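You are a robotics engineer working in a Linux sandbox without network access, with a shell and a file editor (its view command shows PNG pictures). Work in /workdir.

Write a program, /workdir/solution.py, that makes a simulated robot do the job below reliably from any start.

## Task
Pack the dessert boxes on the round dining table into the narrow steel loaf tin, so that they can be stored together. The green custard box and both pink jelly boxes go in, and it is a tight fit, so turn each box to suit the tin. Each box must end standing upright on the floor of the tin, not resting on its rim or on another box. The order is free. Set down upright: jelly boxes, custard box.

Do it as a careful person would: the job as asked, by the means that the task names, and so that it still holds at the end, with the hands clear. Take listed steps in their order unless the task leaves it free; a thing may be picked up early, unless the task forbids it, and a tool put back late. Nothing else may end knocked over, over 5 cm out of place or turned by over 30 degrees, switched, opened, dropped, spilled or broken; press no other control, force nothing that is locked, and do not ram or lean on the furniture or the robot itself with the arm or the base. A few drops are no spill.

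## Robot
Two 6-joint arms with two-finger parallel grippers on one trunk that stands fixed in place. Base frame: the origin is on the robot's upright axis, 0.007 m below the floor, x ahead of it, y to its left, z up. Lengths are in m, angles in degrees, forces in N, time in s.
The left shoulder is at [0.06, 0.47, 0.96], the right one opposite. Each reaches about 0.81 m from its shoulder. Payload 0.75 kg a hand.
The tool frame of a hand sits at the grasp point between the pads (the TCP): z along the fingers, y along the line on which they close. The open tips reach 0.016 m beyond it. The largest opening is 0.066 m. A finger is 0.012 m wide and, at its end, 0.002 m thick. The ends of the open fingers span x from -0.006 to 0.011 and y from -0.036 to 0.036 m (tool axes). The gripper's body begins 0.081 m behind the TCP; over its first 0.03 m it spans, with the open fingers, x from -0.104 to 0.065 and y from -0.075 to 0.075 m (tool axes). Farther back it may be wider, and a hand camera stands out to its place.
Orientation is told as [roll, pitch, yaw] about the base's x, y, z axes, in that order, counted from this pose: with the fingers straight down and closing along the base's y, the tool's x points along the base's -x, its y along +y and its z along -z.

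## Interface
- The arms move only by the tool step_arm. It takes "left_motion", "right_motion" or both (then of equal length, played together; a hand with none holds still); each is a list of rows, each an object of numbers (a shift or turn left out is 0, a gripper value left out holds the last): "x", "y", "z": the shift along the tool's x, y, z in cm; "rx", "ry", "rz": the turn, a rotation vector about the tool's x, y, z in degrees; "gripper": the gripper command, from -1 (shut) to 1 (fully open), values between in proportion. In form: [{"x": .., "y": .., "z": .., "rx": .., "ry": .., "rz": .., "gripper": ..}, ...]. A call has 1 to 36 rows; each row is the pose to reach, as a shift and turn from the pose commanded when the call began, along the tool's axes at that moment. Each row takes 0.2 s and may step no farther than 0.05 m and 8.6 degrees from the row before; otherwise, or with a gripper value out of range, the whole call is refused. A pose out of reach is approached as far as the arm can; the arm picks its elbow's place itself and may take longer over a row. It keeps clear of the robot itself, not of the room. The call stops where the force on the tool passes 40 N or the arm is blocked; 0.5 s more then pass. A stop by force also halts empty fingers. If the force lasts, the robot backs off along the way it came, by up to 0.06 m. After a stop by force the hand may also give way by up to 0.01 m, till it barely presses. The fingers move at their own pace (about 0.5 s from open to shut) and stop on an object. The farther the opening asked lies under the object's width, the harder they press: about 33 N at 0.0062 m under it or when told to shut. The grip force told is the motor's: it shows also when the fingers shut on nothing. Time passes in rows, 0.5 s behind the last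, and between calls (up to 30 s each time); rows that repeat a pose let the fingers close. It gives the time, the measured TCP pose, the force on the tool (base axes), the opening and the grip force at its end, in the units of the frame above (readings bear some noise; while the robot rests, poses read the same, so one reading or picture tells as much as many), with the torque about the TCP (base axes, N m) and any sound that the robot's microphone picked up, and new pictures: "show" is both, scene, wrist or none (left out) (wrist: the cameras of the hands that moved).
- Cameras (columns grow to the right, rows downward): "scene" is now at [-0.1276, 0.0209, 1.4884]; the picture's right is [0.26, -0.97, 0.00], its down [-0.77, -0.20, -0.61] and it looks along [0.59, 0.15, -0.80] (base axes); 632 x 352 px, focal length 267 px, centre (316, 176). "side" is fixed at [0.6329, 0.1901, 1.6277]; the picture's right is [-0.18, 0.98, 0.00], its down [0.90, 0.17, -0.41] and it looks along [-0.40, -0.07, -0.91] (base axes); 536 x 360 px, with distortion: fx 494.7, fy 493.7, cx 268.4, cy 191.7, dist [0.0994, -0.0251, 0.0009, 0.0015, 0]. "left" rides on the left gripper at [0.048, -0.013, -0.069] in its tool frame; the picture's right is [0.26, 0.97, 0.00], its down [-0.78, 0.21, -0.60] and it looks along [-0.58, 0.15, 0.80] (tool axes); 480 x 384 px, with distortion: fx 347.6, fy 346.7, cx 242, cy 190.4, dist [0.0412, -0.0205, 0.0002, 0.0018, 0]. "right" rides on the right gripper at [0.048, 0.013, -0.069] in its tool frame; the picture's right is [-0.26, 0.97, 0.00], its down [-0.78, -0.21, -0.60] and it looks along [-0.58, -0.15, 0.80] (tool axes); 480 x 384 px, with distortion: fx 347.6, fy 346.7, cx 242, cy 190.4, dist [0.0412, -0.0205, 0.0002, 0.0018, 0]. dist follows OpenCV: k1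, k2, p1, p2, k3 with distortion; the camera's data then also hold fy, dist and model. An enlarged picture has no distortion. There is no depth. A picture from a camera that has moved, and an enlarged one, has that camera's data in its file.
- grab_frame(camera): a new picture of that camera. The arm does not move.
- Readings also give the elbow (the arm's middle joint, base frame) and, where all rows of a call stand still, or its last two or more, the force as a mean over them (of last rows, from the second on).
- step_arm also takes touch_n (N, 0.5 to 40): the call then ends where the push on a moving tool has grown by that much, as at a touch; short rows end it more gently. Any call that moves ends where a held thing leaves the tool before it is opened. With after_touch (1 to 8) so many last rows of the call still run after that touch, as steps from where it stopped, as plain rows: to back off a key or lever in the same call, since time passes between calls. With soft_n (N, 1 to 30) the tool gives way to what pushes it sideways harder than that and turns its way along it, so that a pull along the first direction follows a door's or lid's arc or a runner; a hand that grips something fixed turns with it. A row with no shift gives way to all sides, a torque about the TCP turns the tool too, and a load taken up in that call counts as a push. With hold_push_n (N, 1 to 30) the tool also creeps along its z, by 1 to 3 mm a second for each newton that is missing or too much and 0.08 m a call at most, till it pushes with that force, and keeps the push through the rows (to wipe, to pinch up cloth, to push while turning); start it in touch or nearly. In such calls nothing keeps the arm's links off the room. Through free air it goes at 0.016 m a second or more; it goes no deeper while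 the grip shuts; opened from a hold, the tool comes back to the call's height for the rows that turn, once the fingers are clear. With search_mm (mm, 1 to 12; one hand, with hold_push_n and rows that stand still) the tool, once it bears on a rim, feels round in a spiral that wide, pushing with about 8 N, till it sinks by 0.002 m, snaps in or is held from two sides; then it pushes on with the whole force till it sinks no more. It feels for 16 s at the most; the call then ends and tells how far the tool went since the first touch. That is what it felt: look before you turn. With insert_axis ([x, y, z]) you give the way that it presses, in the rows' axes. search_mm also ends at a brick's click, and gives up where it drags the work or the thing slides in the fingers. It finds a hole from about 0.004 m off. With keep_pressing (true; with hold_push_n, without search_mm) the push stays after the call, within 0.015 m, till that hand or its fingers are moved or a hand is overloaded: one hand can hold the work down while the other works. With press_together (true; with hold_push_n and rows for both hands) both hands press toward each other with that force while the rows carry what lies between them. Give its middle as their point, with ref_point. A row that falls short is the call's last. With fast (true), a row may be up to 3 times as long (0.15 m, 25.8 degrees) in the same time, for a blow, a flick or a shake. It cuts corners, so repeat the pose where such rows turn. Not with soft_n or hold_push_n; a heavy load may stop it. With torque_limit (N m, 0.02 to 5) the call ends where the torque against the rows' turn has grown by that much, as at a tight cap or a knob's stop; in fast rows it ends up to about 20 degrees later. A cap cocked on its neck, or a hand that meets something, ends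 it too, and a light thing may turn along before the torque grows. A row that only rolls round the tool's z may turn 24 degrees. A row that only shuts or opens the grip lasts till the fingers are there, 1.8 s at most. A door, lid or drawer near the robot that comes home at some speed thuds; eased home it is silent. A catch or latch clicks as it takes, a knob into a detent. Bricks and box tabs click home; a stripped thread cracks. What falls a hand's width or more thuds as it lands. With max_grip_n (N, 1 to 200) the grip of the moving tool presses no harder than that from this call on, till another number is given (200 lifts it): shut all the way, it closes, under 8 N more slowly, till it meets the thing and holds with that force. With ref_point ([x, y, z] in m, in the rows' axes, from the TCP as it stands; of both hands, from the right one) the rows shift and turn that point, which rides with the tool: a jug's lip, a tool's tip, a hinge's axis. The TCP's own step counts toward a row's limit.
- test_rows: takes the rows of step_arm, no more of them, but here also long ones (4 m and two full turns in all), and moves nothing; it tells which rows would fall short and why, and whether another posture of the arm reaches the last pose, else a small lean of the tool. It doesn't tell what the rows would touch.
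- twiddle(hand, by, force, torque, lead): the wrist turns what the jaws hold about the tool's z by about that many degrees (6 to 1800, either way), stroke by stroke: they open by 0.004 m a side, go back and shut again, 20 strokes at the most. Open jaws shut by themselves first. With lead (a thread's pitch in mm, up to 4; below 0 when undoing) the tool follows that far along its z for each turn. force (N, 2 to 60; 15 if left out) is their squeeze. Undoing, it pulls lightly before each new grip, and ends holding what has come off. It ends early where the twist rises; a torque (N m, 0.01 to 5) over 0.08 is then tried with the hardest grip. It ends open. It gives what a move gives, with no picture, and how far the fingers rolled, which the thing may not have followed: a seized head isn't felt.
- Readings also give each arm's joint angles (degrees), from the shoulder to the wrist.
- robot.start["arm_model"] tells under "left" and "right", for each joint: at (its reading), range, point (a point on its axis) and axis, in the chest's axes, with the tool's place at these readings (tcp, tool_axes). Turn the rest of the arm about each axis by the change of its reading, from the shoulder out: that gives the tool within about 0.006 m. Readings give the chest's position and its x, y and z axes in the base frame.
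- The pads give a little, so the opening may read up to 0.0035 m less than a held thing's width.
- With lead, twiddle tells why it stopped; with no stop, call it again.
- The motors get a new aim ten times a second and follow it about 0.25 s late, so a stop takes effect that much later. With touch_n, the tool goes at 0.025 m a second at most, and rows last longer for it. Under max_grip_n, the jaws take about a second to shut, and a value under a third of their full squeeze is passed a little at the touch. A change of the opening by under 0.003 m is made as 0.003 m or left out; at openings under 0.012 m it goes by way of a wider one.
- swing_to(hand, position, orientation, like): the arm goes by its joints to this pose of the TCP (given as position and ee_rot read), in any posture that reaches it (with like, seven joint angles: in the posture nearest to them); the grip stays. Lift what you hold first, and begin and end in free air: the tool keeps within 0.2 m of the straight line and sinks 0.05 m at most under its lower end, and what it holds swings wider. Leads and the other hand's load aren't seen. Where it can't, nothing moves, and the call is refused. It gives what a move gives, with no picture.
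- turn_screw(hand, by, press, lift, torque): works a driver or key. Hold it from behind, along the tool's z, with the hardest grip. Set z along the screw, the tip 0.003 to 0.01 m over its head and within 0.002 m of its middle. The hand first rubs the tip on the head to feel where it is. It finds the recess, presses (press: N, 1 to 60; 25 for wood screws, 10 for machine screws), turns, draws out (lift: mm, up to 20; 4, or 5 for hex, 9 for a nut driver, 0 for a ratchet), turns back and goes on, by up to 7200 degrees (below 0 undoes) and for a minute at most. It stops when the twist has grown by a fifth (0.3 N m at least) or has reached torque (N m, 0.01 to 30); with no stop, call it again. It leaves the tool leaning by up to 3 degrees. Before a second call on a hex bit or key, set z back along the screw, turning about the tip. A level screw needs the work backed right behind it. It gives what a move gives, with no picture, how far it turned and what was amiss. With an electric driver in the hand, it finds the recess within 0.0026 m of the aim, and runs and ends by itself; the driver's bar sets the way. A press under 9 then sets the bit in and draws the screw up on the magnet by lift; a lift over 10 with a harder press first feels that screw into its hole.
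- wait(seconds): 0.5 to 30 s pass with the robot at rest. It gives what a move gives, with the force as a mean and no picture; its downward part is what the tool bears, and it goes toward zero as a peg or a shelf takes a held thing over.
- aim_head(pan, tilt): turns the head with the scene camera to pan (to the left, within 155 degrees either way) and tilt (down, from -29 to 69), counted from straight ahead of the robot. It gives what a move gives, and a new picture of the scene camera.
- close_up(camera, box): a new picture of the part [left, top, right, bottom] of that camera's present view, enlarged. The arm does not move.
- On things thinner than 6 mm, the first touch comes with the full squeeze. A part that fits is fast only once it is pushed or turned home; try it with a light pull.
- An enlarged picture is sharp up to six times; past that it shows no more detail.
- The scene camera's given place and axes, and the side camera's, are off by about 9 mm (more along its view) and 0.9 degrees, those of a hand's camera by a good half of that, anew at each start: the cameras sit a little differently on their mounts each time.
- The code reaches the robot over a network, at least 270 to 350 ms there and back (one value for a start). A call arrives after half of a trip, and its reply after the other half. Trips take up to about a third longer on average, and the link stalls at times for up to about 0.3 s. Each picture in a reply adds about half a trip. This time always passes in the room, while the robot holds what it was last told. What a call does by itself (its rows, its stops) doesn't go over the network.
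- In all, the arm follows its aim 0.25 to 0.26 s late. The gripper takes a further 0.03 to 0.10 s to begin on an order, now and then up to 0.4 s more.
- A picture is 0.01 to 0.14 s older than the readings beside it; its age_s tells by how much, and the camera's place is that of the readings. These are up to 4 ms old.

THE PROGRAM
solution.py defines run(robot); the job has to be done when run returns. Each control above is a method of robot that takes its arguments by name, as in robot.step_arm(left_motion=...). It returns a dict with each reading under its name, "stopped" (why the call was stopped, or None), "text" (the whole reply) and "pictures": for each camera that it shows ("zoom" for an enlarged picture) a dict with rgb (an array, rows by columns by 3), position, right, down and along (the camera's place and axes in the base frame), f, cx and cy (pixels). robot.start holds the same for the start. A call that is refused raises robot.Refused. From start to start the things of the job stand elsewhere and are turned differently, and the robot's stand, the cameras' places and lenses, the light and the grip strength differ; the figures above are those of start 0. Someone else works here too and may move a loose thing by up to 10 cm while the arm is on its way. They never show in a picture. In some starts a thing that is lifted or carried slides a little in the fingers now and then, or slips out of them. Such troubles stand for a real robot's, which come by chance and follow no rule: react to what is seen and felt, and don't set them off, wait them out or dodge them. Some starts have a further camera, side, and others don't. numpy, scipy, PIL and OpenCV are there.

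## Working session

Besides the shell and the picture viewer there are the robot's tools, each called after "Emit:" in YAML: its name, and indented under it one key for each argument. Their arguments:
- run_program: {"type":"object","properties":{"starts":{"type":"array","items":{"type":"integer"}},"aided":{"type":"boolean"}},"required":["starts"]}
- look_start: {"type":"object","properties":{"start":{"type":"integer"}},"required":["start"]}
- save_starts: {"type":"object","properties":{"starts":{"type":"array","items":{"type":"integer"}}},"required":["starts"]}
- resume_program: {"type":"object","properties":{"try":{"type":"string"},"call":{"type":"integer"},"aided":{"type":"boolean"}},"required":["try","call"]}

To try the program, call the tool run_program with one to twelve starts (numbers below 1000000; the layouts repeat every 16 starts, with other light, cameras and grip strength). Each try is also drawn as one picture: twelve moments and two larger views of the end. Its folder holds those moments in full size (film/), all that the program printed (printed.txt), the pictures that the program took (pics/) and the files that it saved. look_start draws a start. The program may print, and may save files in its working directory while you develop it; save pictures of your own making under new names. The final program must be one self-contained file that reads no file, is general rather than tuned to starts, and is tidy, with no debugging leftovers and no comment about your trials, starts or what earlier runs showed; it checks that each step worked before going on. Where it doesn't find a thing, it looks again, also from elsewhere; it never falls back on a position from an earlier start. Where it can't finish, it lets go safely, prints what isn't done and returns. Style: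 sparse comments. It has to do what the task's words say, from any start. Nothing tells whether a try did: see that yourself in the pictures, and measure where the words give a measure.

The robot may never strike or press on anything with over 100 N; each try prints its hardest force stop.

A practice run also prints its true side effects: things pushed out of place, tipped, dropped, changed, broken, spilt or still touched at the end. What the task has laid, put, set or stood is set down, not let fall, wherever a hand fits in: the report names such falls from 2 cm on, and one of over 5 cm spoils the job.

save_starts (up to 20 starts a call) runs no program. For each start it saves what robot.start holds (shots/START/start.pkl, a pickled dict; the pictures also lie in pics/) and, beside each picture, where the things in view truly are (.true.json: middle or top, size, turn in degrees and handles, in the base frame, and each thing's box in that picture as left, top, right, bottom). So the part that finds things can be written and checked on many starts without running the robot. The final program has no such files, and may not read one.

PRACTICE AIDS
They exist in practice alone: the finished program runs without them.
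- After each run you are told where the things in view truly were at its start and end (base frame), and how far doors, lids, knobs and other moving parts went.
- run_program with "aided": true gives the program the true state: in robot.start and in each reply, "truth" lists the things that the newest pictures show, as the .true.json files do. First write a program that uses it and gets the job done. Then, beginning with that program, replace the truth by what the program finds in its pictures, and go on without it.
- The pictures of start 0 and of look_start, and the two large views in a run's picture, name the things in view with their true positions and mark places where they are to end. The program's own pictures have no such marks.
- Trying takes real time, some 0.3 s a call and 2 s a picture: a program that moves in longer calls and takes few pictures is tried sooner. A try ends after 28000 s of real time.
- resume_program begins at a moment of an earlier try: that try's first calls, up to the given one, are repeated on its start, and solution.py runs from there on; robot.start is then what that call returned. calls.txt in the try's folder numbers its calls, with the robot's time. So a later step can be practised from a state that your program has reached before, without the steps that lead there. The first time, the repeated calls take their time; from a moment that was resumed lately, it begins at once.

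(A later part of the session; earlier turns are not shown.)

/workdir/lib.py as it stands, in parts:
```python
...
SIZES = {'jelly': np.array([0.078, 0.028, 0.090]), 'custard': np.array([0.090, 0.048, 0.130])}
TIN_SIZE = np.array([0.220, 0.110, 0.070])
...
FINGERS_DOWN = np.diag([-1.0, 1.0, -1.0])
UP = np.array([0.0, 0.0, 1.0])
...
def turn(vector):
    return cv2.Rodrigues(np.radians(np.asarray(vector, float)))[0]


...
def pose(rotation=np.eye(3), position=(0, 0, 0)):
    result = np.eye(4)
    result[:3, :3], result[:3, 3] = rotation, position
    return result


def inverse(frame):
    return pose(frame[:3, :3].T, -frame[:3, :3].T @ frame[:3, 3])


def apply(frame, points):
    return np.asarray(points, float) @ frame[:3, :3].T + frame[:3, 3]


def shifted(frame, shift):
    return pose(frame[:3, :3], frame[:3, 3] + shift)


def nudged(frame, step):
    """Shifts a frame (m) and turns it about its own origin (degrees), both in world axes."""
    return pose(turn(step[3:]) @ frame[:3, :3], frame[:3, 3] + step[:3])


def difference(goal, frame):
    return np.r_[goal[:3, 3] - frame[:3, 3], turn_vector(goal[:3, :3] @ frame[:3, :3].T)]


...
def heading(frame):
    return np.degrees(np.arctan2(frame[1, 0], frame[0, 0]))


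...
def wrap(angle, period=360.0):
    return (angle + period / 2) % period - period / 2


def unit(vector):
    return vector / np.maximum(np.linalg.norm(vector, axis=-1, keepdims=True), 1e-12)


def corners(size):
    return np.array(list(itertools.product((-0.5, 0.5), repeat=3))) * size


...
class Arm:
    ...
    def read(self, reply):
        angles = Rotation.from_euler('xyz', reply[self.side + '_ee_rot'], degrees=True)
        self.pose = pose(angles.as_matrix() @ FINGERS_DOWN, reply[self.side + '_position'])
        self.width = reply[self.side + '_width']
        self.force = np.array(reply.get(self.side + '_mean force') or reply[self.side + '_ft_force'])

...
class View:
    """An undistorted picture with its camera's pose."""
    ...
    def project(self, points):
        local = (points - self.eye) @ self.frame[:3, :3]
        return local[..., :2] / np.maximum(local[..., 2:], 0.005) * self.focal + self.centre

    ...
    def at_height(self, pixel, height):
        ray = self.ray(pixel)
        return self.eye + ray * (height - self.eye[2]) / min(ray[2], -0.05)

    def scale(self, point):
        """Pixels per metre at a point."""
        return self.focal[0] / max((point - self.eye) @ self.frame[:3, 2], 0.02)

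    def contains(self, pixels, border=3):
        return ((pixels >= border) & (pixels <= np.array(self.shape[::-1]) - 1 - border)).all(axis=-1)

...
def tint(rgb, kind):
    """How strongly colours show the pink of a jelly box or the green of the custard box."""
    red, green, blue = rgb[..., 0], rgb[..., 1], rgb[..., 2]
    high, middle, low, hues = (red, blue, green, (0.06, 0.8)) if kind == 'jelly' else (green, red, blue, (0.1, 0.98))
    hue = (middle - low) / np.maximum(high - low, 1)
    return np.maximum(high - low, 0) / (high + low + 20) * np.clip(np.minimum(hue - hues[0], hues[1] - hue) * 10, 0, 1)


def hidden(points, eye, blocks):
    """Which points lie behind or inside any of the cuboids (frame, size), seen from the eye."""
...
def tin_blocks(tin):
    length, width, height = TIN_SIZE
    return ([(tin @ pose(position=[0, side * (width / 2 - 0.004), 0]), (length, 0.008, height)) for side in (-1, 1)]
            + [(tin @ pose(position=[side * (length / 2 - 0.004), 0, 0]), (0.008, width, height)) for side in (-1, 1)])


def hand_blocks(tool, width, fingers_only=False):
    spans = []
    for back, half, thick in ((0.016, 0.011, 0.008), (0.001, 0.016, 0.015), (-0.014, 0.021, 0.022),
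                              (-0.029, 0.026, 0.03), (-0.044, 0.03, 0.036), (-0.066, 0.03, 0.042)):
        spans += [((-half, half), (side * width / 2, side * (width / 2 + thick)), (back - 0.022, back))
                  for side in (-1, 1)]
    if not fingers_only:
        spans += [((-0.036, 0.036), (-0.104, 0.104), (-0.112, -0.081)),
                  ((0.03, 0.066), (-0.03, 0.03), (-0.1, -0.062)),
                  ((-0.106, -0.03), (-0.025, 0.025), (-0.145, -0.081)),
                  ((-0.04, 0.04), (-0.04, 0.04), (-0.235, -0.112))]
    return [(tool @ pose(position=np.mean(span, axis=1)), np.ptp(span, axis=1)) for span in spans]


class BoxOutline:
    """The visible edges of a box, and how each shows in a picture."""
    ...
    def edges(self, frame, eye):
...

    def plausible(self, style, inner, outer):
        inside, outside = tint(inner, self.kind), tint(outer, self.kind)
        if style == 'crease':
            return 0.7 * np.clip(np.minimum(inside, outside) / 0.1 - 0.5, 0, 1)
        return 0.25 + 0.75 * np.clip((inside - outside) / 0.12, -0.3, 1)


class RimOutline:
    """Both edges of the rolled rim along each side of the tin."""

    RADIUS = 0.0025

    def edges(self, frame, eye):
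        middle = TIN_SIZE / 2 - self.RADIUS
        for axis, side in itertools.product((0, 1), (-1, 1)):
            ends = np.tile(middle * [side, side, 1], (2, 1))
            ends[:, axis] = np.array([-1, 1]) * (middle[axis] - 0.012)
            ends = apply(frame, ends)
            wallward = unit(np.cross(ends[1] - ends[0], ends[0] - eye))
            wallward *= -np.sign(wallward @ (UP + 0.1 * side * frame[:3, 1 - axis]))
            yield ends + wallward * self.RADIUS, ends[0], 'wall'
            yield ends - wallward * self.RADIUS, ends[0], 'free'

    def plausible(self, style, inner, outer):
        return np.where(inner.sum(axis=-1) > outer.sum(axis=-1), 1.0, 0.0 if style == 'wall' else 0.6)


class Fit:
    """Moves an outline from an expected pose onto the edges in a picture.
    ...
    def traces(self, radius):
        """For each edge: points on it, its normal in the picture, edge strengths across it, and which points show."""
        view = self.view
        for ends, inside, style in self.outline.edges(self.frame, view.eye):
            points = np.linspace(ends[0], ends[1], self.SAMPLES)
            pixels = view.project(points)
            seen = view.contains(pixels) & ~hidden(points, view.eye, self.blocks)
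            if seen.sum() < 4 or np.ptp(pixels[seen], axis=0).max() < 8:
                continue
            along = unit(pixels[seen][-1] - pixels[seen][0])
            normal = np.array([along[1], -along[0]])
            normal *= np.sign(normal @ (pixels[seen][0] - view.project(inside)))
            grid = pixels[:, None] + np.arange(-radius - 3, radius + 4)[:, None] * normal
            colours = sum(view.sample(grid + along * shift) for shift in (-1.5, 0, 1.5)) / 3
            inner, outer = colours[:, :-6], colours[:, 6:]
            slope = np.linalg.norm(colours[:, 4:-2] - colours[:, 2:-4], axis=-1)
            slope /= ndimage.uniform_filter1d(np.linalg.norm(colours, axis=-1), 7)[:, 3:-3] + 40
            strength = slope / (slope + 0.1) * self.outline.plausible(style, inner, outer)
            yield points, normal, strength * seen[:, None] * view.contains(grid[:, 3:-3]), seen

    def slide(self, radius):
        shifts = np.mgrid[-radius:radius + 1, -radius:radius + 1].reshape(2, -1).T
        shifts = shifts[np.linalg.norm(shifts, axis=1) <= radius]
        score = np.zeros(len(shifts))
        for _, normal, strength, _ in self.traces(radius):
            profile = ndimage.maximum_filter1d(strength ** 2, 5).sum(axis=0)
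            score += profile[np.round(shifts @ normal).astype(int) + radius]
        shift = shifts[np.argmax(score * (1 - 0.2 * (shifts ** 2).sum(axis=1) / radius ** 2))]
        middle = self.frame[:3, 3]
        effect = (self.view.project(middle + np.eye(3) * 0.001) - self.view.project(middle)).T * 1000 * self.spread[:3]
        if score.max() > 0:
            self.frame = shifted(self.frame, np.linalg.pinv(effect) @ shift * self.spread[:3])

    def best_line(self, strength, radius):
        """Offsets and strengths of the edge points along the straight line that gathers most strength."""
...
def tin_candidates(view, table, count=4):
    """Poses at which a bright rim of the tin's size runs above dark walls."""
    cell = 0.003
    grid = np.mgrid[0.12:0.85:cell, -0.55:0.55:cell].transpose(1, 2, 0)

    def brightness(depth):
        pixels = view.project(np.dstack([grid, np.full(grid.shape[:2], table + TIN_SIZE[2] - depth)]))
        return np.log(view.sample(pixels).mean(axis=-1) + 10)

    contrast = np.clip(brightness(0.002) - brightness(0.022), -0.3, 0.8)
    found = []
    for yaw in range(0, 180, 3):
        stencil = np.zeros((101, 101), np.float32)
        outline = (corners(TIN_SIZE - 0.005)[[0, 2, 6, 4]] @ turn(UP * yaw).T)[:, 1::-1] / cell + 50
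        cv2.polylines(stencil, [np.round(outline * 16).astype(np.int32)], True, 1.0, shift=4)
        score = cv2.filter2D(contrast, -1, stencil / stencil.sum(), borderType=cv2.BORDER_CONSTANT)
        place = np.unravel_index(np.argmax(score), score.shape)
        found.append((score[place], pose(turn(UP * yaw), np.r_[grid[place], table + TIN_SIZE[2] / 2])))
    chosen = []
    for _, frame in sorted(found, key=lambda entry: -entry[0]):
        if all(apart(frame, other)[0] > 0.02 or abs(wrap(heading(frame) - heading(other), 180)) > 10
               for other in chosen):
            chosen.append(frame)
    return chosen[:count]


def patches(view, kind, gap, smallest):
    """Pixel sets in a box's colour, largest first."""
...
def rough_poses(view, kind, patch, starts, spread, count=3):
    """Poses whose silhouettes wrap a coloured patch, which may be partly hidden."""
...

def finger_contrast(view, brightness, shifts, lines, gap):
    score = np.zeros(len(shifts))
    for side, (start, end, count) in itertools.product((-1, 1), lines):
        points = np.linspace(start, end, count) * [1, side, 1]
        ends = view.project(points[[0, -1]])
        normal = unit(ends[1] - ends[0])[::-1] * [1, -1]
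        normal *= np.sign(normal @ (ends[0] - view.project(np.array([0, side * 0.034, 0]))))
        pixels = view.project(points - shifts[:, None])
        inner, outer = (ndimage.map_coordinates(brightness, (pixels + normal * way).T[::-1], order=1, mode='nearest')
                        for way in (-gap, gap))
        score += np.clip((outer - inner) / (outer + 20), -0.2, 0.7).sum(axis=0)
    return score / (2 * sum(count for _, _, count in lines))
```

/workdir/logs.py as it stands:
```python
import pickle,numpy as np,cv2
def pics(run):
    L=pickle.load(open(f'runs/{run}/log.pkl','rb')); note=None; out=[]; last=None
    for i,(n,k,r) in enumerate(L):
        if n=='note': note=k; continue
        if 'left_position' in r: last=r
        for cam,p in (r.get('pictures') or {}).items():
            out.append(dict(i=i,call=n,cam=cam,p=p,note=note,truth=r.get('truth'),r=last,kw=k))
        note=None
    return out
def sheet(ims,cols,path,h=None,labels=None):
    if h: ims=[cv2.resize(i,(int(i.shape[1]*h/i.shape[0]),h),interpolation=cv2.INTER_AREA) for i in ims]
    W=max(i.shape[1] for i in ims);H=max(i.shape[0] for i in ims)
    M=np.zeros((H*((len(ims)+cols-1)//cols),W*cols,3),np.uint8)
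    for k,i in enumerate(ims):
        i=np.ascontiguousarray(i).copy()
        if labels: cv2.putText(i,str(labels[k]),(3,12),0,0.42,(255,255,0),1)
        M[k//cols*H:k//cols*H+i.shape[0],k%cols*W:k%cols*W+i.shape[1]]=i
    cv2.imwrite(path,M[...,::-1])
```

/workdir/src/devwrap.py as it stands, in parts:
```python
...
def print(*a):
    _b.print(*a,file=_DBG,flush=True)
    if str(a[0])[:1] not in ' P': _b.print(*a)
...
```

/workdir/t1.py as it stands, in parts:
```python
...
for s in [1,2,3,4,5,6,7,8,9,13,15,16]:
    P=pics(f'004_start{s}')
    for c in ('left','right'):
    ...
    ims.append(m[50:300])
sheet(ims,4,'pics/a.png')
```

```bash
cd /workdir; python3 - <<'E'
s=open('src/vision.py').read()
s=s[:s.index('def finger_contrast')]+'''FINGERTIP_EDGES = (((0.009, 0.033, 0.016), (0.001, 0.033, 0.016), 20),
                   ((0.0008, 0.033, 0.015), (-0.0058, 0.0347, -0.004), 12),
                   ((0.0109, 0.035, 0.015), (0.014, 0.0402, 0.001), 12))


def mount_error(view, brightness):
    """Where a hand camera sits against its nominal place, from the outline of the open fingertips."""
    grid = np.mgrid[-6:7, -6:7, -6:7].reshape(3, -1).T / 6
    best = np.zeros(3)
    for span, gap in ((0.02, 12), (0.004, 4), (0.0012, 3)):
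        shifts, smooth, contrasts = best + grid * span, cv2.GaussianBlur(brightness, (0, 0), gap / 2), []
        for side, (start, end, count) in itertools.product((-1, 1), FINGERTIP_EDGES):
            points = np.linspace(start, end, count) * [1, side, 1]
            ends = view.project(points[[0, -1]])
            normal = unit(ends[1] - ends[0])[::-1] * [1, -1]
            normal *= np.sign(normal @ (ends[0] - view.project(np.array([0.005, side * 0.036, 0]))))
            pixels = view.project(points - shifts[:, None])
            inner, outer = (ndimage.map_coordinates(smooth, (pixels + normal * way).T[::-1], order=1, mode='nearest')
                            for way in (-gap, gap))
            contrasts.append(np.clip((outer - inner) / (outer + 20), -0.2, 0.7))
        score = np.vstack(contrasts).mean(axis=0)
        best = shifts[np.argmax(score)]
    return best, score.max()


'''
open('src/vision.py','w').write(s)
E
cat src/core.py src/arm.py src/vision.py > lib.py; cat >> logs.py <<'E'
def draw(fit,frame=None):
    v=fit.view; m=np.ascontiguousarray((255*(np.clip(v.rgb,0,255)/255)**.7).astype(np.uint8))
    from lib import hidden
    for ends,_,st in fit.outline.edges(fit.frame if frame is None else frame,v.eye):
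        P=np.linspace(ends[0],ends[1],14)
        for q,h in zip(v.project(P),hidden(P,v.eye,fit.blocks)):
            if np.abs(q).max()<3000: cv2.circle(m,tuple(int(t) for t in np.round(q)),1,(0,80,255) if h else (255,255,0),-1)
    return m
def truth_of(T):
    from lib import pose,turn,UP
    out={'jelly':[],'custard':[],'tin':[]}
    for t in T:
        if t['name']=='loaf tin':
            if 'top' not in t: continue
            t=dict(t,centre=np.array(t['top'])+[0,0,0.031])
        k={'jelly powder box':'jelly','custard powder box':'custard','loaf tin':'tin'}.get(t['name'])
        if k: out[k].append(pose(turn(UP*(t['yaw']+(90 if k=='tin' else 0))),t['centre']))
    return out
def tool(r,s):
    from lib import pose,Rotation,FINGERS_DOWN
    return pose(Rotation.from_euler('xyz',r[s+'_ee_rot'],degrees=True).as_matrix()@FINGERS_DOWN,r[s+'_position'])
MM=np.array([1e3,1e3,1e3,1,1,1])
np.set_printoptions(precision=1,suppress=True,linewidth=170)
E
cat > t2.py <<'E'
from lib import *
from logs import *
import time
ims=[]; held=[]; hims=[]
def err(a,b): return np.r_[(a[:3,3]-b[:3,3])*1000,wrap(heading(a)-heading(b),180)]
for s in [1,2,3,4,5,6,7,8,9,13,15,16]:
    P=pics(f'004_start{s}'); k=[i for i,x in enumerate(P) if x['note']==('survey',)][0]; T=truth_of(P[k]['truth'])
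    t0=time.time(); wide=View(P[k]['p']); C=tin_candidates(wide,0.75)
    v=View(P[k+4]['p']); F=[Fit(v,RimOutline(),c,[.02,.02,.015,0,0,4],search=0.012,reach=0.008) for c in C]
    tin=F[0].frame; e0=err(tin,T['tin'][0]); table=tin[2,3]-0.035
    line=f'{s} tin {e0} sup {[round(f.support,2).item() if f.support else 0 for f in F]}'; ims.append(draw(F[0]))
    for j,(kind,i) in enumerate((('jelly',0),('jelly',1),('custard',0))):
        v=View(P[k+1+j]['p']); ps=patches(v,kind,9,400); p=min(ps,key=lambda p:np.linalg.norm(p.mean(0)-[316,176]))
        c=v.at_height((p.min(0)+p.max(0))/2,table+SIZES[kind][2]/2)
        R=rough_poses(v,kind,p,[pose(turn(UP*y),c) for y in range(0,180,30)],[.05,.05,.002,0,0,60])
        f=max((Fit(v,BoxOutline(kind),r,[.01,.01,.004,0,0,8],tin_blocks(tin)) for r in R),key=lambda f:f.support)
        line+=f' | {err(f.frame,T[kind][i])-e0} {f.support:.2f}'; ims.append(draw(f))
    print(line,round(time.time()-t0,1))
    rng=np.random.default_rng(s)
    for x in P:
        if x['note'] and x['note'][0] in ('zover','zover2'):
            _,kind,i,side,tilt=x['note']; T2=truth_of(x['truth']); v=View(x['p']); M=tin@inverse(T['tin'][0])
            true=M@T2[kind][i]; n=rng.normal(size=6)*[.005,.005,.001,1,1,1.5]
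            H=shifted(M@tool(x['r'],side),n[:3])
            f=Fit(v,BoxOutline(kind),nudged(true,n),[.01,.01,.002,2,2,2],hand_blocks(H,SIZES[kind][1])+tin_blocks(tin),search=0.018,reach=0.004)
            foot=lambda F:apply(F,[0,0,-SIZES[kind][2]/2])
            e=np.r_[difference(f.frame,true)*MM,f.support*10,f.seen]; held.append((kind,e))
            if np.abs(e[:2]).max()>3.5: print('   bad',x['note'],e); hims.append(draw(f))
for k in SIZES:
    e=np.array([h[1] for h in held if h[0]==k]); print(k,e.mean(0),e.std(0),e.min(0),e.max(0))
sheet([i[:,96:536] for i in ims[:4]+hims[:8]],4,'pics/a.png')
E
python3 t2.py
```

```text
1 tin [-14.7 -12.7   8.9  -0.8] sup [0.97, 0.7, 0.89, 0.82] | [ 16.3  -2.  -18.6   0.7] 0.78 | [ 10.    2.3 -20.4  -0.5] 0.95 | [18.9 -0.2 -3.5 59.5] 0.43 0.8
   bad ('zover', 'custard', 0, 'left', 0) [-9.5 -3.1  0.1  0.4  1.5  0.5  7.3  3.1]
   bad ('zover2', 'custard', 0, 'left', 0) [24.2  2.4  1.1 -0.2 -0.3  1.2  7.8  3.2]
2 tin [-27.8  -1.5  33.7  -0.2] sup [0.99, 0.76, 0.93, 0.83] | [ 13.5  -1.5 -20.4   0.5] 0.91 | [ 14.    2.3 -20.3  -0.3] 0.97 | [  4.4  -4.   -5.3 -17.6] 0.41 0.8
   bad ('zover2', 'jelly', 0, 'left', 0) [ 1.7 -3.6  0.1  1.2  1.   0.8  6.9  3.8]
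   bad ('zover', 'custard', 0, 'left', -20) [-3.7  0.7  2.   0.3 -3.  -0.7  8.5  4. ]
3 tin [-21.1  -3.4  40.4   0. ] sup [0.98, 0.81, 0.75, 0.63] | [ 15.5  -1.2 -20.1   0.5] 0.89 | [ 15.    2.7 -19.8  -0.4] 0.98 | [20.3  2.7 -4.7 58.9] 0.47 0.8
   bad ('zover', 'custard', 0, 'left', -20) [8.6 1.2 0.7 0.  2.3 0.6 7.6 3. ]
4 tin [-21.6   0.4  26.4  -0.1] sup [0.95, 0.71, 0.82, 0.79] | [  9.4  -2.7 -14.3   0. ] 0.62 | [ 10.9   5.5 -17.2  -0.4] 0.71 | [ 10.7   1.2 -10.2   0.2] 0.49 0.9
   bad ('zover', 'jelly', 0, 'left', 0) [16.1  3.   2.   1.9 -1.6  0.7  6.5  3.3]
   bad ('zover', 'jelly', 1, 'right', 0) [ 3.1  4.1 -1.4  2.6  0.  -0.2  6.9  4.8]
   bad ('zover', 'custard', 0, 'left', -5) [ 0.5  4.1 -0.3  0.2 -1.   0.5  5.2  5.5]
5 tin [-10.6  -5.   26.5   0.1] sup [1.0, 0.99, 0.75, 0] | [ 13.5   1.2 -18.2   0.8] 0.84 | [ 12.3   7.  -15.6  -0.4] 0.90 | [16.6  3.7  0.9 58.4] 0.48 0.7
   bad ('zover', 'jelly', 0, 'left', 0) [-0.5 -3.7 -0.6  0.8 -2.7  1.1  7.4  5.2]
   bad ('zover2', 'custard', 0, 'left', -15) [-3.8  3.5 -0.1 -0.4 -1.9  1.9  8.2  4. ]
6 tin [-26.8   0.2  24.2  -0.7] sup [0.97, 0.82, 0.72, 0.8] | [ 17.9  -2.1 -18.8   0.5] 0.85 | [  8.9   2.4 -18.6  -0.2] 0.99 | [18.3 -2.5 -1.4 54.5] 0.46 0.8
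   bad ('zover', 'jelly', 0, 'left', 0) [ 4.  -3.  -2.8  0.8 -1.   0.7 10.   4.3]
7 tin [-26.9  -2.5  25.5   0. ] sup [0.97, 0.71, 0.8, 0.77] | [ 12.9  -0.  -20.3   0.5] 0.93 | [ 10.3   5.4 -17.5  -0.2] 0.95 | [33.7 13.  -5.4 12.9] 0.36 0.7
   bad ('zover', 'jelly', 0, 'left', 0) [ 2.2 -3.9 -0.9  1.4 -1.4 -0.6  9.2  5. ]
   bad ('zover2', 'jelly', 0, 'left', 0) [ 2.1 -3.7 -1.1  0.3 -0.2 -0.2  8.9  4.2]
   bad ('zover', 'custard', 0, 'left', -5) [-12.9   5.6  -2.9   1.1   0.5  -0.9   4.9   5.8]
   bad ('zover2', 'custard', 0, 'left', -5) [ 1.4  5.1 -0.7 -0.8  0.7 -0.5  6.3  4.8]
8 tin [-7.8  7.7 32.2  0.4] sup [0.98, 0.91, 0.69, 0.65] | [ 16.    0.8 -17.9   0.8] 0.86 | [ 11.8   5.  -17.2  -0.2] 0.94 | [17.   3.6 -1.9 63.8] 0.44 0.7
   bad ('zover', 'jelly', 0, 'left', 0) [ 0.6 -4.2 -1.3  2.3 -2.7  0.5  7.5  5. ]
   bad ('zover2', 'jelly', 0, 'left', 0) [ 1.5 -3.9  0.5  2.  -3.5  0.7  7.4  5.5]
   bad ('zover', 'custard', 0, 'left', -25) [ 7.4 -0.8 -1.2  0.5 -1.7  3.3  5.8  2.7]
9 tin [-16.8  -2.8   5.4  -0.6] sup [0.98, 0.75, 0.98, 0.63] | [ 11.9  -1.7 -17.4   0.7] 0.88 | [ 10.3   4.4 -17.   -0.3] 0.93 | [ -7.9  -4.   -1.  -27.1] 0.42 0.7
   bad ('zover', 'jelly', 1, 'right', 5) [ 1.1  4.8  0.4  1.4 -0.6  1.7 10.   2.8]
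   bad ('zover2', 'jelly', 1, 'right', 5) [ 1.9  3.8 -0.5  1.1 -1.7  1.4  9.9  2.6]
   bad ('zover', 'custard', 0, 'left', -20) [-10.5   7.1   0.4  -3.1   4.4  -2.    5.5   6.3]
   bad ('zover2', 'custard', 0, 'left', -20) [-2.7  6.1 -2.2 -3.7 -4.  -1.5  6.2  6.2]
13 tin [-27.8  10.   23.5  -0.2] sup [1.0, 0.7, 0.79, 0.71] | [ 13.2   2.8 -20.    0.8] 0.92 | [ 12.3   7.5 -18.2  -0.1] 0.95 | [  3.9   0.7  -1.2 -26.9] 0.39 0.8
   bad ('zover', 'jelly', 0, 'left', 0) [ 0.8 -3.6  0.4  2.2 -2.2  1.8  7.1  5.8]
   bad ('zover2', 'jelly', 1, 'right', 30) [1.9 4.  1.  1.2 2.  1.7 9.8 1.7]
   bad ('zover', 'custard', 0, 'left', 0) [-1.5  3.7 -1.2  0.5 -2.3  1.8  6.6  6.1]
15 tin [-21.5  -6.6  31.6  -0. ] sup [0.95, 0.53, 0.73, 0.92] | [  7.9  -6.1 -15.2   1. ] 0.70 | [ 19.   -0.5 -19.6  -0.6] 0.99 | [17.1 -2.2 -1.4 -3.9] 0.54 0.8
   bad ('zover', 'jelly', 1, 'right', -5) [ 0.1  4.3 -0.6 -1.8  1.  -0.5  9.4  5.8]
   bad ('zover2', 'jelly', 1, 'right', -5) [ 2.5  3.5 -2.3 -1.5  1.3  0.2  9.4  5.8]
   bad ('zover', 'custard', 0, 'left', -50) [27.2  0.9  1.  -3.7 -0.7 -2.5  7.7  2.8]
   bad ('zover2', 'custard', 0, 'left', -50) [-2.5 -5.7 -0.4  1.1 -1.2  0.4  5.4  5. ]
16 tin [-31.8  -3.4  25.   -0.6] sup [0.98, 0.98, 0.69, 0.61] | [ 17.9   3.8 -21.7   0.7] 0.90 | [  9.4   6.6 -18.7  -0. ] 0.94 | [  0.7  -4.8  -3.2 -19.1] 0.40 0.7
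   bad ('zover', 'jelly', 1, 'right', 40) [-1.   5.6  0.6  0.6  0.3 -0.3  0.   0. ]
   bad ('zover2', 'jelly', 1, 'right', 40) [-9.3  5.  -1.5  0.2 -0.1  0.2  0.   0. ]
jelly [ 1.4  0.3 -0.6  0.8 -0.8  0.5  7.9  3.9] [2.9 3.1 0.9 1.3 1.3 1.3 2.6 1.6] [-9.3 -4.2 -2.8 -2.9 -3.5 -2.1  0.   0. ] [16.1  5.6  2.   3.6  2.3  4.5 10.   5.8]
custard [ 0.9  1.8 -0.3 -0.  -0.4  0.5  7.   4.3] [8.8 2.9 1.2 1.5 1.9 1.4 1.  1.2] [-12.9  -5.7  -3.   -3.7  -4.   -2.5   4.9   2.7] [27.2  7.1  2.   2.   4.4  3.3  8.5  6.3]
```

View /workdir/pics/a.png

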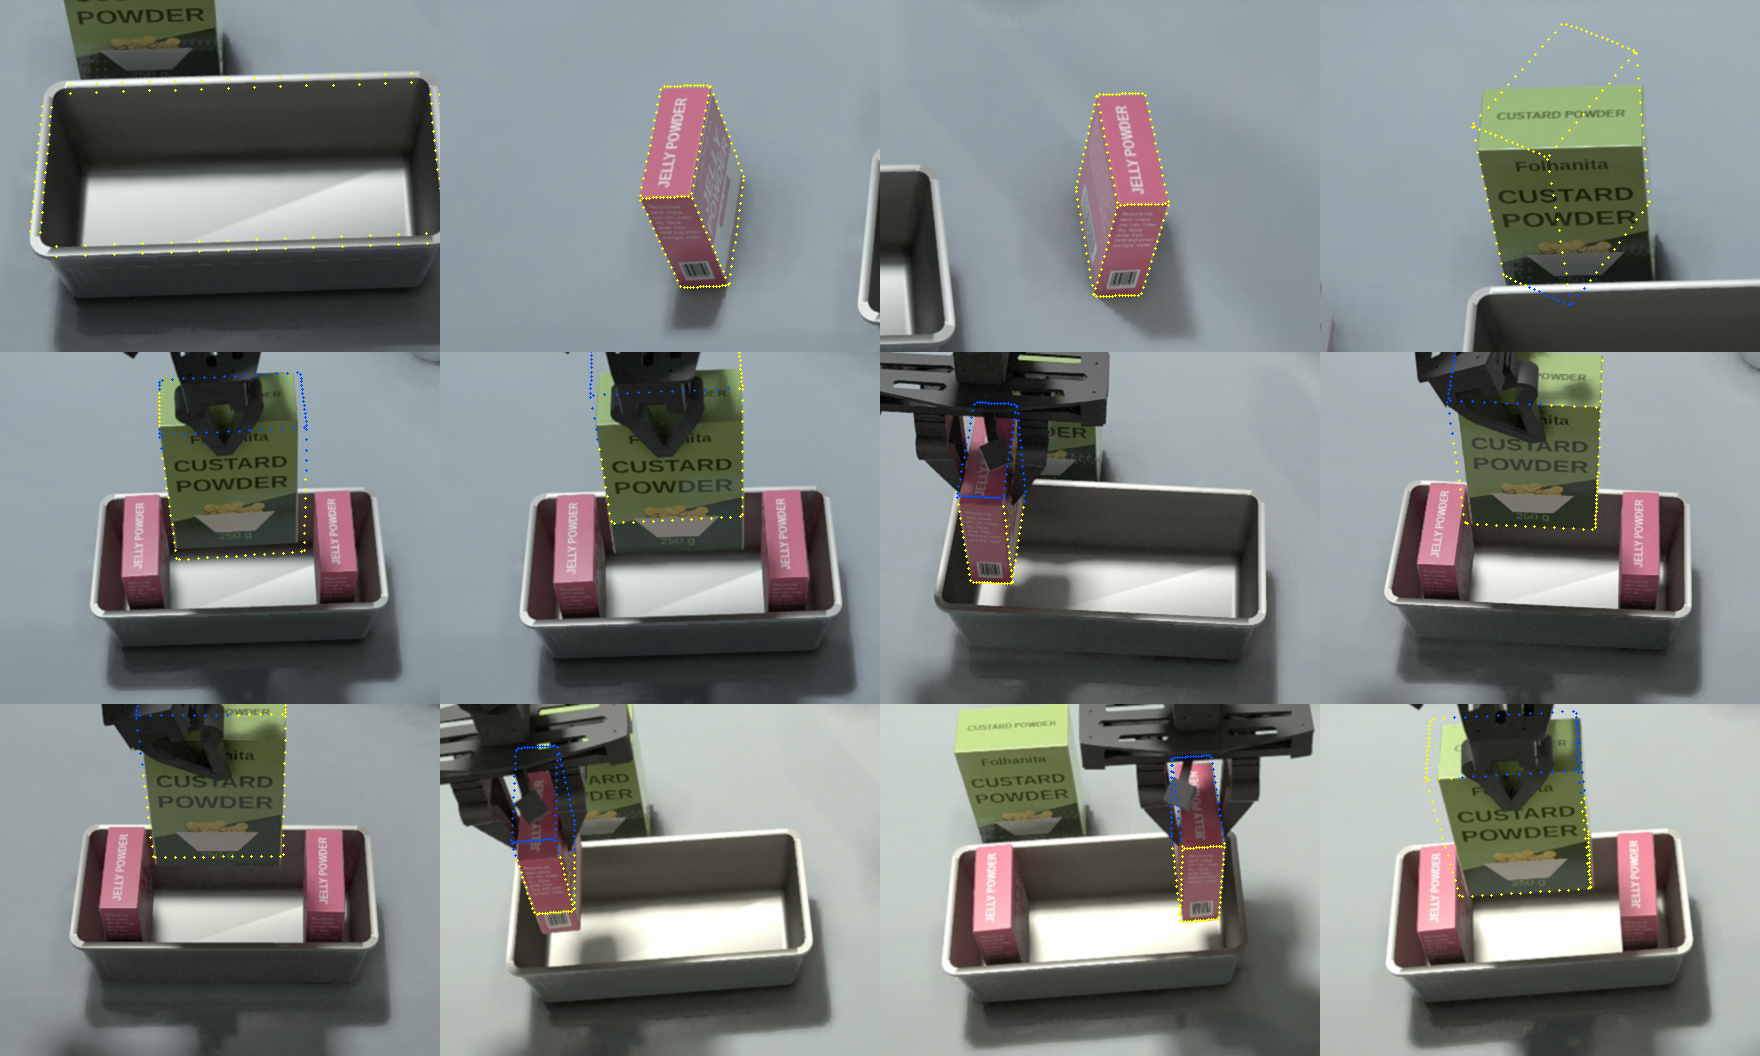

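```bash
cd /workdir; python3 - <<'E'
s=open('src/vision.py').read()
s=s.replace("""    return np.maximum(high - low, 0) / (high + low + 20) * np.clip(np.minimum(hue - hues[0], hues[1] - hue) * 10, 0, 1)
""","""    vivid = np.maximum(high - low, 0) / (high + low + 20) * np.clip(np.minimum(hue - hues[0], hues[1] - hue) * 10, 0, 1)
    if kind == 'jelly':
        return vivid
    rest = np.maximum(red, blue)
    return np.maximum(vivid, np.minimum(3 * (green - rest) / (green + rest + 20) - 0.06, 0.3))
""")
s=s.replace("""    def plausible(self, style, inner, outer):
        inside, outside = tint(inner, self.kind), tint(outer, self.kind)
        if style == 'crease':
            return 0.7 * np.clip(np.minimum(inside, outside) / 0.1 - 0.5, 0, 1)
        return 0.25 + 0.75 * np.clip((inside - outside) / 0.12, -0.3, 1)
""","""    def plausible(self, style, colours, margin):
        tints = tint(colours, self.kind)
        inside, outside = np.roll(tints, 3, axis=1), np.roll(tints, -3, axis=1)
        if style == 'crease':
            return 0.7 * np.clip(np.minimum(inside, outside) / 0.1 - 0.5, 0, 1)
        # Print on the box has more of the box's colour beyond it; a true border has not.
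        beyond = np.roll(ndimage.maximum_filter1d(tints, margin - 3), -((margin + 4) // 2), axis=1)
        return 0.25 + 0.75 * np.clip((inside - (outside + 3 * beyond) / 4) / np.maximum(0.7 * inside, 0.1), -0.3, 1)
""")
s=s.replace("""    def plausible(self, style, inner, outer):
        return np.where(inner.sum(axis=-1) > outer.sum(axis=-1), 1.0, 0.0 if style == 'wall' else 0.6)
""","""    def plausible(self, style, colours, margin):
        light = colours.sum(axis=-1)
        return np.where(np.roll(light, 2, axis=1) > np.roll(light, -2, axis=1), 1.0, 0.0 if style == 'wall' else 0.6)
""")
s=s.replace("""        view = self.view
        for ends, inside""","""        view = self.view
        margin = int(np.clip(0.012 * view.scale(self.frame[:3, 3]), 8, 24))
        for ends, inside""")
s=s.replace("np.arange(-radius - 3, radius + 4)","np.arange(-radius - margin, radius + margin + 1)")
s=s.replace(s[s.index("            inner, outer = colours[:, :-6]"):s.index("    def slide")],"""            slope = 2 * np.linalg.norm(np.gradient(colours, axis=1), axis=-1)
            slope /= ndimage.uniform_filter1d(np.linalg.norm(colours, axis=-1), 7) + 40
            strength = slope / (slope + 0.1) * self.outline.plausible(style, colours, margin) * view.contains(grid)
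            yield points, normal, strength[:, margin:-margin] * seen[:, None], seen

""")
s=s.replace("""    RADIUS = 0.0025
""","""    RADIUS = 0.0028
    MIDDLE = np.array([0.1115, 0.0565, 0.0325])
""").replace("        middle = TIN_SIZE / 2 - self.RADIUS\n","        middle = self.MIDDLE\n")
s=s.replace("((0.03, 0.066), (-0.03, 0.03), (-0.1, -0.062))","((0.04, 0.064), (-0.024, 0.024), (-0.086, -0.066))")
s=s.replace("""((0.016, 0.011, 0.008), (0.001, 0.016, 0.015), (-0.014, 0.021, 0.022),
                              (-0.029, 0.026, 0.03), (-0.044, 0.03, 0.036), (-0.066, 0.03, 0.042))""","""((0.016, 0.012, 0.007), (0.0, 0.016, 0.013), (-0.016, 0.02, 0.02),
                              (-0.032, 0.025, 0.03), (-0.048, 0.027, 0.038), (-0.064, 0.027, 0.042))""").replace("(back - 0.022, back)","(back - 0.017, back)")
s=s.replace("((-0.036, 0.036), (-0.104, 0.104), (-0.112, -0.081))","((-0.034, 0.034), (-0.09, 0.09), (-0.104, -0.081))").replace("(-0.235, -0.112)","(-0.235, -0.104)")
open('src/vision.py','w').write(s)
E
cat src/core.py src/arm.py src/vision.py > lib.py; cat > t3.py <<'E'
from lib import *
from logs import *
def err(a,b): return np.r_[(a[:3,3]-b[:3,3])*1000,wrap(heading(a)-heading(b),180)]
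D=[]
for s in [1,2,3,4,5,6,7,8,9,13,15,16]:
    P=pics(f'004_start{s}'); k=[i for i,x in enumerate(P) if x['note']==('survey',)][0]; T=truth_of(P[k]['truth']); E=[]
    for j in (0,1):
        v=View(P[k+1+j]['p']); ps=patches(v,'jelly',9,400); p=min(ps,key=lambda p:np.linalg.norm(p.mean(0)-[316,176]))
        c=v.at_height((p.min(0)+p.max(0))/2,T['jelly'][0][2,3])
        R=rough_poses(v,'jelly',p,[pose(turn(UP*y),c) for y in range(0,180,30)],[.05,.05,.002,0,0,60])
        f=max((Fit(v,BoxOutline('jelly'),r,[.05,.05,.05,0,0,8]) for r in R),key=lambda f:f.support); E.append(err(f.frame,T['jelly'][j]))
    D.append((View(P[k+4]['p']),T['tin'][0],np.mean(E,0)))
print('jelly offs',np.mean([d[2] for d in D],0),np.std([d[2] for d in D],0))
class F2(Fit):
    def resid(self):
        out=[]
        for pts,n,st,seen in self.traces(3):
            o,val=self.best_line(st,3); out.append(np.average(o,weights=val**2+1e-9)/self.view.scale(self.frame[:3,3])*1000)
        return out
for mid,r in (([.1115,.0565,.0325],.0028),([.111,.056,.0325],.0028),([.1105,.0555,.0325],.0028),([.111,.056,.0325],.0025),([.111,.056,.034],.003)):
    RimOutline.MIDDLE=np.array(mid); RimOutline.RADIUS=r; E=[];Rs=[]
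    for v,t,e in D:
        f=F2(v,RimOutline(),shifted(t,e[:3]/1000),[.05,.05,.05,0,0,4],search=0.008,reach=0.006); E.append(err(f.frame,t)-e); q=f.resid()
        if len(q)==8: Rs.append(q)
    print(mid,r,np.mean(E,0),np.std(E,0),np.mean(Rs,0)*10)
E
python3 t3.py
```

```text
jelly offs [ 0.7  1.2 -4.6 -0.1] [8.7 7.4 9.8 0.4]
[0.1115, 0.0565, 0.0325] 0.0028 [-2.  -0.2  4.9 -0.2] [1.  0.7 0.8 0.1] [-7.4 -7.9 -5.  -6.3 -3.5 -3.2 -2.5 -2.2]
[0.111, 0.056, 0.0325] 0.0028 [-4.5 -0.5  8.1 -0.2] [1.3 1.  0.9 0.1] [-9.7 -5.6 -4.2 -7.4 -3.3 -3.8 -2.5 -2.5]
[0.1105, 0.0555, 0.0325] 0.0028 [-7.1 -0.9 11.3 -0.2] [1.7 1.2 1.2 0.1] [-11.5  -3.5  -3.1  -8.   -2.7  -4.6  -2.5  -2.8]
[0.111, 0.056, 0.0325] 0.0025 [-4.8 -0.5  8.4 -0.2] [1.4 1.  1.  0.1] [-7.2 -2.7 -1.4 -3.1 -0.6 -1.1  0.2 -0.2]
[0.111, 0.056, 0.034] 0.003 [-4.1 -0.5  6.2 -0.2] [1.1 1.  0.8 0.1] [-10.6  -7.7  -5.4  -9.4  -5.9  -5.   -4.7  -4.4]
```

```bash
cd /workdir; python3 - <<'E'
s=open('src/vision.py').read()
s=s.replace("RADIUS = 0.0028","RADIUS = 0.0025").replace("[0.1115, 0.0565, 0.0325]","[0.1118, 0.0568, 0.035]")
s=s.replace("corners(TIN_SIZE - 0.005)","corners(2 * RimOutline.MIDDLE)").replace("brightness(0.002) - brightness(0.022)","brightness(0.0) - brightness(0.02)")
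open('src/vision.py','w').write(s)
s=open('t2.py').read()
s=s.replace("for y in range(0,180,30)],[.05,.05,.002,0,0,60])","for y in range(0,180,12)],[.05,.05,.001,0,0,1],15)")
s=s.replace("tin_blocks(tin)) for r in R)","tin_blocks(tin),search=0.025) for r in R)")
s=s.replace("[.005,.005,.001,1,1,1.5]","[.004,.004,.001,1,1,1.5]").replace("search=0.018","search=0.014")
s=s.replace("line=f'{s} tin {e0} sup {[round(f.support,2).item() if f.support else 0 for f in F]}'","line=f'{s}'")
open('t2.py','w').write(s)
E
cat src/core.py src/arm.py src/vision.py > lib.py; python3 t2.py | tr -s ' '
```

```text
1 | [ 4.3 0.5 -0.2 0.2] 0.78 | [-3.3 -1.8 0.3 -0.1] 0.95 | [ 3.6 -1.3 -0.3 2.5] 0.91 2.6
 bad ('zover2', 'jelly', 0, 'left', 0) [1.6 4.5 0.1 1. 0.8 3.8 9.6 4.8]
2 | [-0.5 0.2 0.4 0.1] 0.91 | [ 0.2 -1.2 -0.2 -0.1] 0.98 | [ 0.5 -0.5 0.2 -0. ] 0.80 2.6
3 | [ 0.9 0.7 -0. 0.1] 0.90 | [ 0.4 -0.8 0.2 -0.1] 0.99 | [ 3.3 1.7 -2. 0.4] 0.81 2.7
 bad ('zover2', 'jelly', 0, 'left', 0) [ 1.4 4.5 -1. 2.6 -0.6 4.3 8.8 5. ]
4 | [ 1.2 1.4 -1.4 0.2] 0.68 | [ 0.8 -0.9 -0.2 0. ] 0.76 | [-0.1 0.3 0.8 -0.1] 0.81 2.6
 bad ('zover', 'jelly', 1, 'right', 0) [ 3.9 -1.8 -1.4 1.9 1.7 -2.9 9.2 3.9]
 bad ('zover', 'custard', 0, 'left', -5) [ 4.2 1.8 -1.4 0.6 1.2 1.2 10. 4.6]
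5 | [ 0.5 2.3 -0.6 0.3] 0.83 | [ 3.4 0.2 -1.3 0.1] 0.96 | [-1.8 0.5 3.1 0.1] 0.79 2.6
6 | [2.8 0.4 2.7 0.4] 0.87 | [-3.1 -1.4 -0.9 0.2] 0.99 | [-1. -2.2 3.5 -0.5] 0.98 2.6
7 | [ 0.6 -0.1 -0.2 0.2] 0.93 | [-0.1 -0.8 -0.1 0.1] 0.95 | [ 1. -0.3 -0.9 -0.3] 0.75 2.6
 bad ('zover2', 'custard', 0, 'left', -5) [ 4. 1.7 -1.8 1.7 1.3 2.8 9.8 3.7]
8 | [ 2. 1.8 -0.2 0.4] 0.87 | [ 1.3 -1.6 -2.6 0.2] 0.94 | [ 4.9 0.6 -2.7 -0.5] 0.90 2.5
9 | [ 0.7 0.6 -0. 0.2] 0.88 | [-0.9 -1.1 0.1 0.1] 0.94 | [ 2.8 0.4 -2.3 -0.5] 0.93 2.6
 bad ('zover', 'custard', 0, 'left', -20) [ 3.6 2.6 -1.3 1. 0.8 4.5 9.5 4.5]
 bad ('zover2', 'custard', 0, 'left', -20) [ 4.9 1.2 -2.9 -0.6 1.3 -0.5 8.1 6.3]
13 | [-0.1 2.1 -0.6 0.3] 0.92 | [ 2. 0.3 -2.1 0.2] 0.95 | [ 2.1 1.4 -2.2 -0.3] 0.91 2.6
 bad ('zover', 'custard', 0, 'left', 0) [ 3.5 1.4 -2.5 1.6 -0.4 4.2 9.7 4.5]
15 | [-0.5 1.2 -2.9 1.6] 0.73 | [ 4.7 -2.8 0.6 -0.4] 0.99 | [ 6.6 0.6 -5.2 0.3] 0.98 2.5
 bad ('zover', 'custard', 0, 'left', -50) [ 3.7 0.8 0.7 -3.7 -2.9 -2.6 8.4 4. ]
16 | [ 2.8 1.9 -0.3 0.3] 0.91 | [-1.1 -0.7 -2.6 0.3] 0.94 | [ 3.8 0.1 -2.7 -0.6] 0.94 2.6
 bad ('zover', 'jelly', 1, 'right', 40) [ 1. 4.7 0.6 0.6 0.3 -0.3 0. 1. ]
 bad ('zover2', 'jelly', 1, 'right', 40) [-7.5 4. -1.5 0.2 -0.1 0.2 0. 0. ]
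jelly [ 1. 0.5 -0.3 0.7 0. 0.5 8.4 4.3] [1.7 1.5 0.9 1.2 1. 1.3 2.4 1.6] [-7.5 -1.8 -2.5 -2.9 -1.7 -2.9 0. 0. ] [ 3.9 4.7 1.9 2.6 2.1 4.3 10. 5.9]
custard [ 1.8 0.4 -0.6 0.2 0.1 1.2 9.5 4.4] [1.8 1.3 1.4 1.5 1.2 1.8 0.9 0.7] [-1.3 -2. -2.9 -4.3 -2.9 -2.6 5.7 3.2] [ 4.9 2.6 1.7 1.9 3.2 4.5 10. 6.3]
```

```bash
cd /workdir; cat > t4.py <<'E'
from lib import *
from logs import *
import sys
bad=[];lab=[];ST={}
for s in [1,2,3,4,5,6,7,8,9,13,15,16]:
    P=pics(f'004_start{s}'); mount={}; nominal={}
    for c in ('left','right'):
        x0=[x for x in P if x['cam']==c][:2]
        v=View(x0[0]['p']); v.frame=nominal[c]=inverse(tool(x0[0]['r'],c))@v.frame
        mount[c]=shifted(v.frame,mount_error(v,np.maximum(v.rgb,View(x0[1]['p']).rgb).max(-1))[0])
    for x in P:
        if not x['note'] or x['cam'] not in mount: continue
        tag,kind,i,c,tilt=x['note']; v=View(x['p']); H=v.frame@inverse(nominal[c]); v.frame=H@mount[c]; T=truth_of(x['truth']); true=T[kind][i]
        w=x['r'][c+'_width']; B=hand_blocks(H,w+0.002,True); O=BoxOutline(kind)
        if w<0.02: continue
        if tag=='look':
            g=nudged(true,np.random.default_rng(s).normal(size=6)*[.01,.01,.01,0,0,1])
            ps=patches(v,kind,5,600); p=min(ps,key=lambda p:np.linalg.norm(p.mean(0)-v.project(apply(g,[0,0,SIZES[kind][2]/2]))))
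            sp=[.03,.03,.015,3,3,4]
            R=rough_poses(v,kind,p,[g],sp)
            f=max([Fit(v,O,g,sp,B,start=r,reach=0.01) for r in R]+[Fit(v,O,g,sp,B,start=shifted(g,UP*dz),search=0.035,reach=0.008) for dz in(-.02,0,.02)],key=lambda f:f.support*f.seen**.3); e=difference(f.frame,true)
        elif tag in('pre','at'):
            prev=f.frame; f=Fit(v,O,prev,[.003,.003,.003,1,1,1],B,search=0.004,reach=0.003); e=difference(f.frame,prev)
        else:
            prev=H@G; top=pose(position=[0,0,SIZES[kind][2]/2]); f=Fit(v,O,prev,[.004,.004,.005,2,2,2],B,search=0.004,reach=0.006); e=difference(f.frame,prev)
        G=inverse(H)@f.frame
        e=np.r_[e*MM,f.support*10,f.seen]; ST.setdefault((kind,tag),[]).append(e)
        if f.support<0.55 or np.abs(e[:3]).max()>(9 if tag=='look' else 5): print(s,x['note'],e); bad.append(draw(f)); lab.append((s,tag,tilt))
for k,e in ST.items(): print(k,np.mean(e,0),np.std(e,0)[:7])
sheet(bad[:12],6,'pics/a.png',250,lab)
E
python3 t4.py | tr -s ' '
```

```text
1 ('look', 'jelly', 1, 'right', -5) [ -2.5 -10.6 -3.1 -1. 0. -2.5 9.8 7. ]
1 ('look', 'custard', 0, 'left', 0) [ 3.9 9.5 -5.4 3.2 -1.7 -2.3 9.9 5.8]
1 ('look', 'custard', 0, 'left', 0) [ 4.2 9.3 -5.1 3.1 -1.7 -2.6 9.8 5.9]
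1 ('over', 'custard', 0, 'left', 0) [-0.8 1.1 -5.2 0.2 2. 3. 9.7 4.2]
2 ('shut', 'jelly', 0, 'left', 0) [4.1 5.3 1.8 2.9 1.1 2.1 7.7 3.8]
2 ('look', 'custard', 0, 'left', -25) [ 5.1 -10. 1. -1.7 -2.2 -1.1 10. 4. ]
2 ('lifted', 'custard', 0, 'left', -25) [ 0. -0. -0. 0. 0. 0. 0. 0.2]
2 ('look', 'custard', 0, 'left', -20) [ 3.3 -10.4 0.4 -1.7 -0.9 -0.7 10. 4. ]
2 ('in', 'custard', 0, 'left', -20) [-1.4 -0.2 -5.3 -0.4 2.5 0.4 10. 2.6]
4 ('look', 'jelly', 0, 'left', 0) [ 6.8 10.4 -4.1 5.8 -4.9 -3.3 8.5 7. ]
4 ('shut', 'jelly', 0, 'left', 0) [-5.7 -0.7 4.4 0.8 7. 1.6 8.9 4.6]
4 ('over', 'jelly', 0, 'left', 0) [-0.8 -0.3 0.8 0. -0.4 0.5 5.2 4.7]
4 ('shut', 'jelly', 1, 'right', 0) [ 0.2 -2.8 3.6 1.2 -0.1 -0.6 4.6 4.1]
4 ('look', 'custard', 0, 'left', -5) [ 6.4 12.8 -4.4 3.8 -1.8 -1.7 9.1 6.5]
7 ('shut', 'jelly', 0, 'left', 0) [-4.4 0.6 5.9 -1.7 4.8 -1. 8.9 6.6]
7 ('over', 'jelly', 1, 'right', 10) [ 1.4 -0.1 -5.1 0. -0.4 -2.9 10. 4. ]
7 ('look', 'custard', 0, 'left', -5) [ 5.2 -21.7 -15.5 -15.1 4.4 0.4 8.8 7. ]
7 ('pre', 'custard', 0, 'left', -5) [-6.2 3.8 5.5 -0.4 1. -2.4 5.6 6.4]
7 ('at', 'custard', 0, 'left', -5) [ 0.9 2.8 1.2 0. -1.4 -2.3 4.2 6.6]
7 ('shut', 'custard', 0, 'left', -5) [-0.1 1.3 0.7 1.5 -1.1 -0.3 5. 5. ]
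7 ('lifted', 'custard', 0, 'left', -5) [-2.3 3.7 0.9 1.5 1.2 -3.4 4.6 5.5]
9 ('look', 'jelly', 0, 'left', 0) [ 1.6 9.5 -2.2 4.6 0. -4.3 9.5 7. ]
9 ('look', 'jelly', 1, 'right', 5) [-0.8 12.1 0.6 1.8 -1.8 1.3 10. 5.5]
9 ('shut', 'jelly', 1, 'right', 5) [ 0.3 -0.8 2.3 1. -0.2 -0.4 4.9 1.8]
9 ('lifted', 'jelly', 1, 'right', 5) [ 1.9 -7.9 -1.2 1.5 -0.5 -0.4 6. 3.1]
9 ('over', 'jelly', 1, 'right', 5) [ 3.2 -4.8 -2.1 -1.4 -0.9 -3.5 4.2 5. ]
9 ('in', 'jelly', 1, 'right', 5) [-0.2 2.8 1.1 -1.1 1.1 3.5 3.7 5.2]
9 ('shut', 'custard', 0, 'left', -20) [ 2.5 -0.2 -0.5 1.1 0.5 0. 0. 1.5]
9 ('lifted', 'custard', 0, 'left', -20) [-0. -0. 0.1 -0. -0. 0.1 0. 1.5]
15 ('shut', 'jelly', 0, 'left', 10) [ 1.5 6.5 0. -2.2 -1. 0.1 7.4 5. ]
15 ('look', 'jelly', 1, 'right', -5) [ 3.5 -9.3 -4.6 -3.7 -2.5 -0.1 9.9 7. ]
15 ('look', 'jelly', 1, 'right', -5) [ 3.5 -9.5 -4.5 -3.5 -2.8 0.2 9.8 7. ]
15 ('shut', 'custard', 0, 'left', -50) [-0.4 -0.1 0.8 0.2 -0. -0.1 0. 1.4]
15 ('lifted', 'custard', 0, 'left', -50) [-0.1 -0. -0. -0.7 -0.1 -0.1 0. 1.2]
('jelly', 'look') [ 1.7 0.4 -2.4 0.2 -2. -0.3 9.6 6.5] [3.3 6.3 1.6 2.4 2. 2.2 0.5]
('jelly', 'pre') [-1.5 -0.1 -0. -0.1 0. -0.1 9.9 3.2] [1.6 2.1 1.3 0.6 0.6 0.2 0.3]
('jelly', 'at') [-0.8 -0.1 0.4 0.1 0.5 -0.1 9.5 4.8] [1.7 2.2 0.9 0.6 1.5 0.5 1.1]
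('jelly', 'shut') [ 0.7 0.3 1.7 0.2 0.5 -0. 8.8 4.5] [2. 2.6 1.5 1.3 1.8 1.3 1.6]
('jelly', 'lifted') [ 0.3 -0.4 -0.4 0.4 -0.8 0.1 8.9 4.5] [1. 2.2 1. 1.1 0.8 0.7 1.1]
('jelly', 'over') [ 0.1 -0.1 -0.3 -0. 0.1 -0.1 9. 4.5] [0.8 1. 1.1 0.5 0.4 1. 1.5]
('jelly', 'in') [ 0. 0.3 0. 0. -0.1 0.2 9.1 4.5] [1. 0.9 1. 0.4 0.9 1.1 1.4]
('custard', 'look') [ 2.3 -1.3 -2.7 -0.8 -0.3 -0.3 9.8 5.4] [3.1 8.9 4.1 4.3 1.8 1.6 0.4]
('custard', 'pre') [-0.9 -0.1 0.6 0.3 -0.2 -0.3 9.7 3.6] [1.9 1.9 1.9 0.5 0.4 0.6 1.1]
('custard', 'at') [-0.8 -0.5 0.1 0.2 -0.1 -0.3 9.5 3. ] [1.1 2. 0.5 0.8 0.4 0.6 1.4]
('custard', 'shut') [-0.2 -0.2 0.1 0.2 -0.3 0.1 8. 2.7] [1.5 1.3 1.4 0.6 0.5 0.3 3.4]
('custard', 'lifted') [-0.2 0.2 -0.2 -0.1 0.2 -0.2 7. 2.6] [0.6 1.1 1.1 0.6 0.4 0.9 4.1]
('custard', 'over') [-0.2 0.1 -0.7 -0.4 0.4 0.2 9.4 2.7] [0.4 0.9 1.5 0.7 0.6 0.9 1.2]
('custard', 'in') [-0.2 -0.2 -0.4 -0.3 0.4 -0. 9.4 2.8] [0.4 0.5 1.5 0.6 0.8 0.4 1. ]
```

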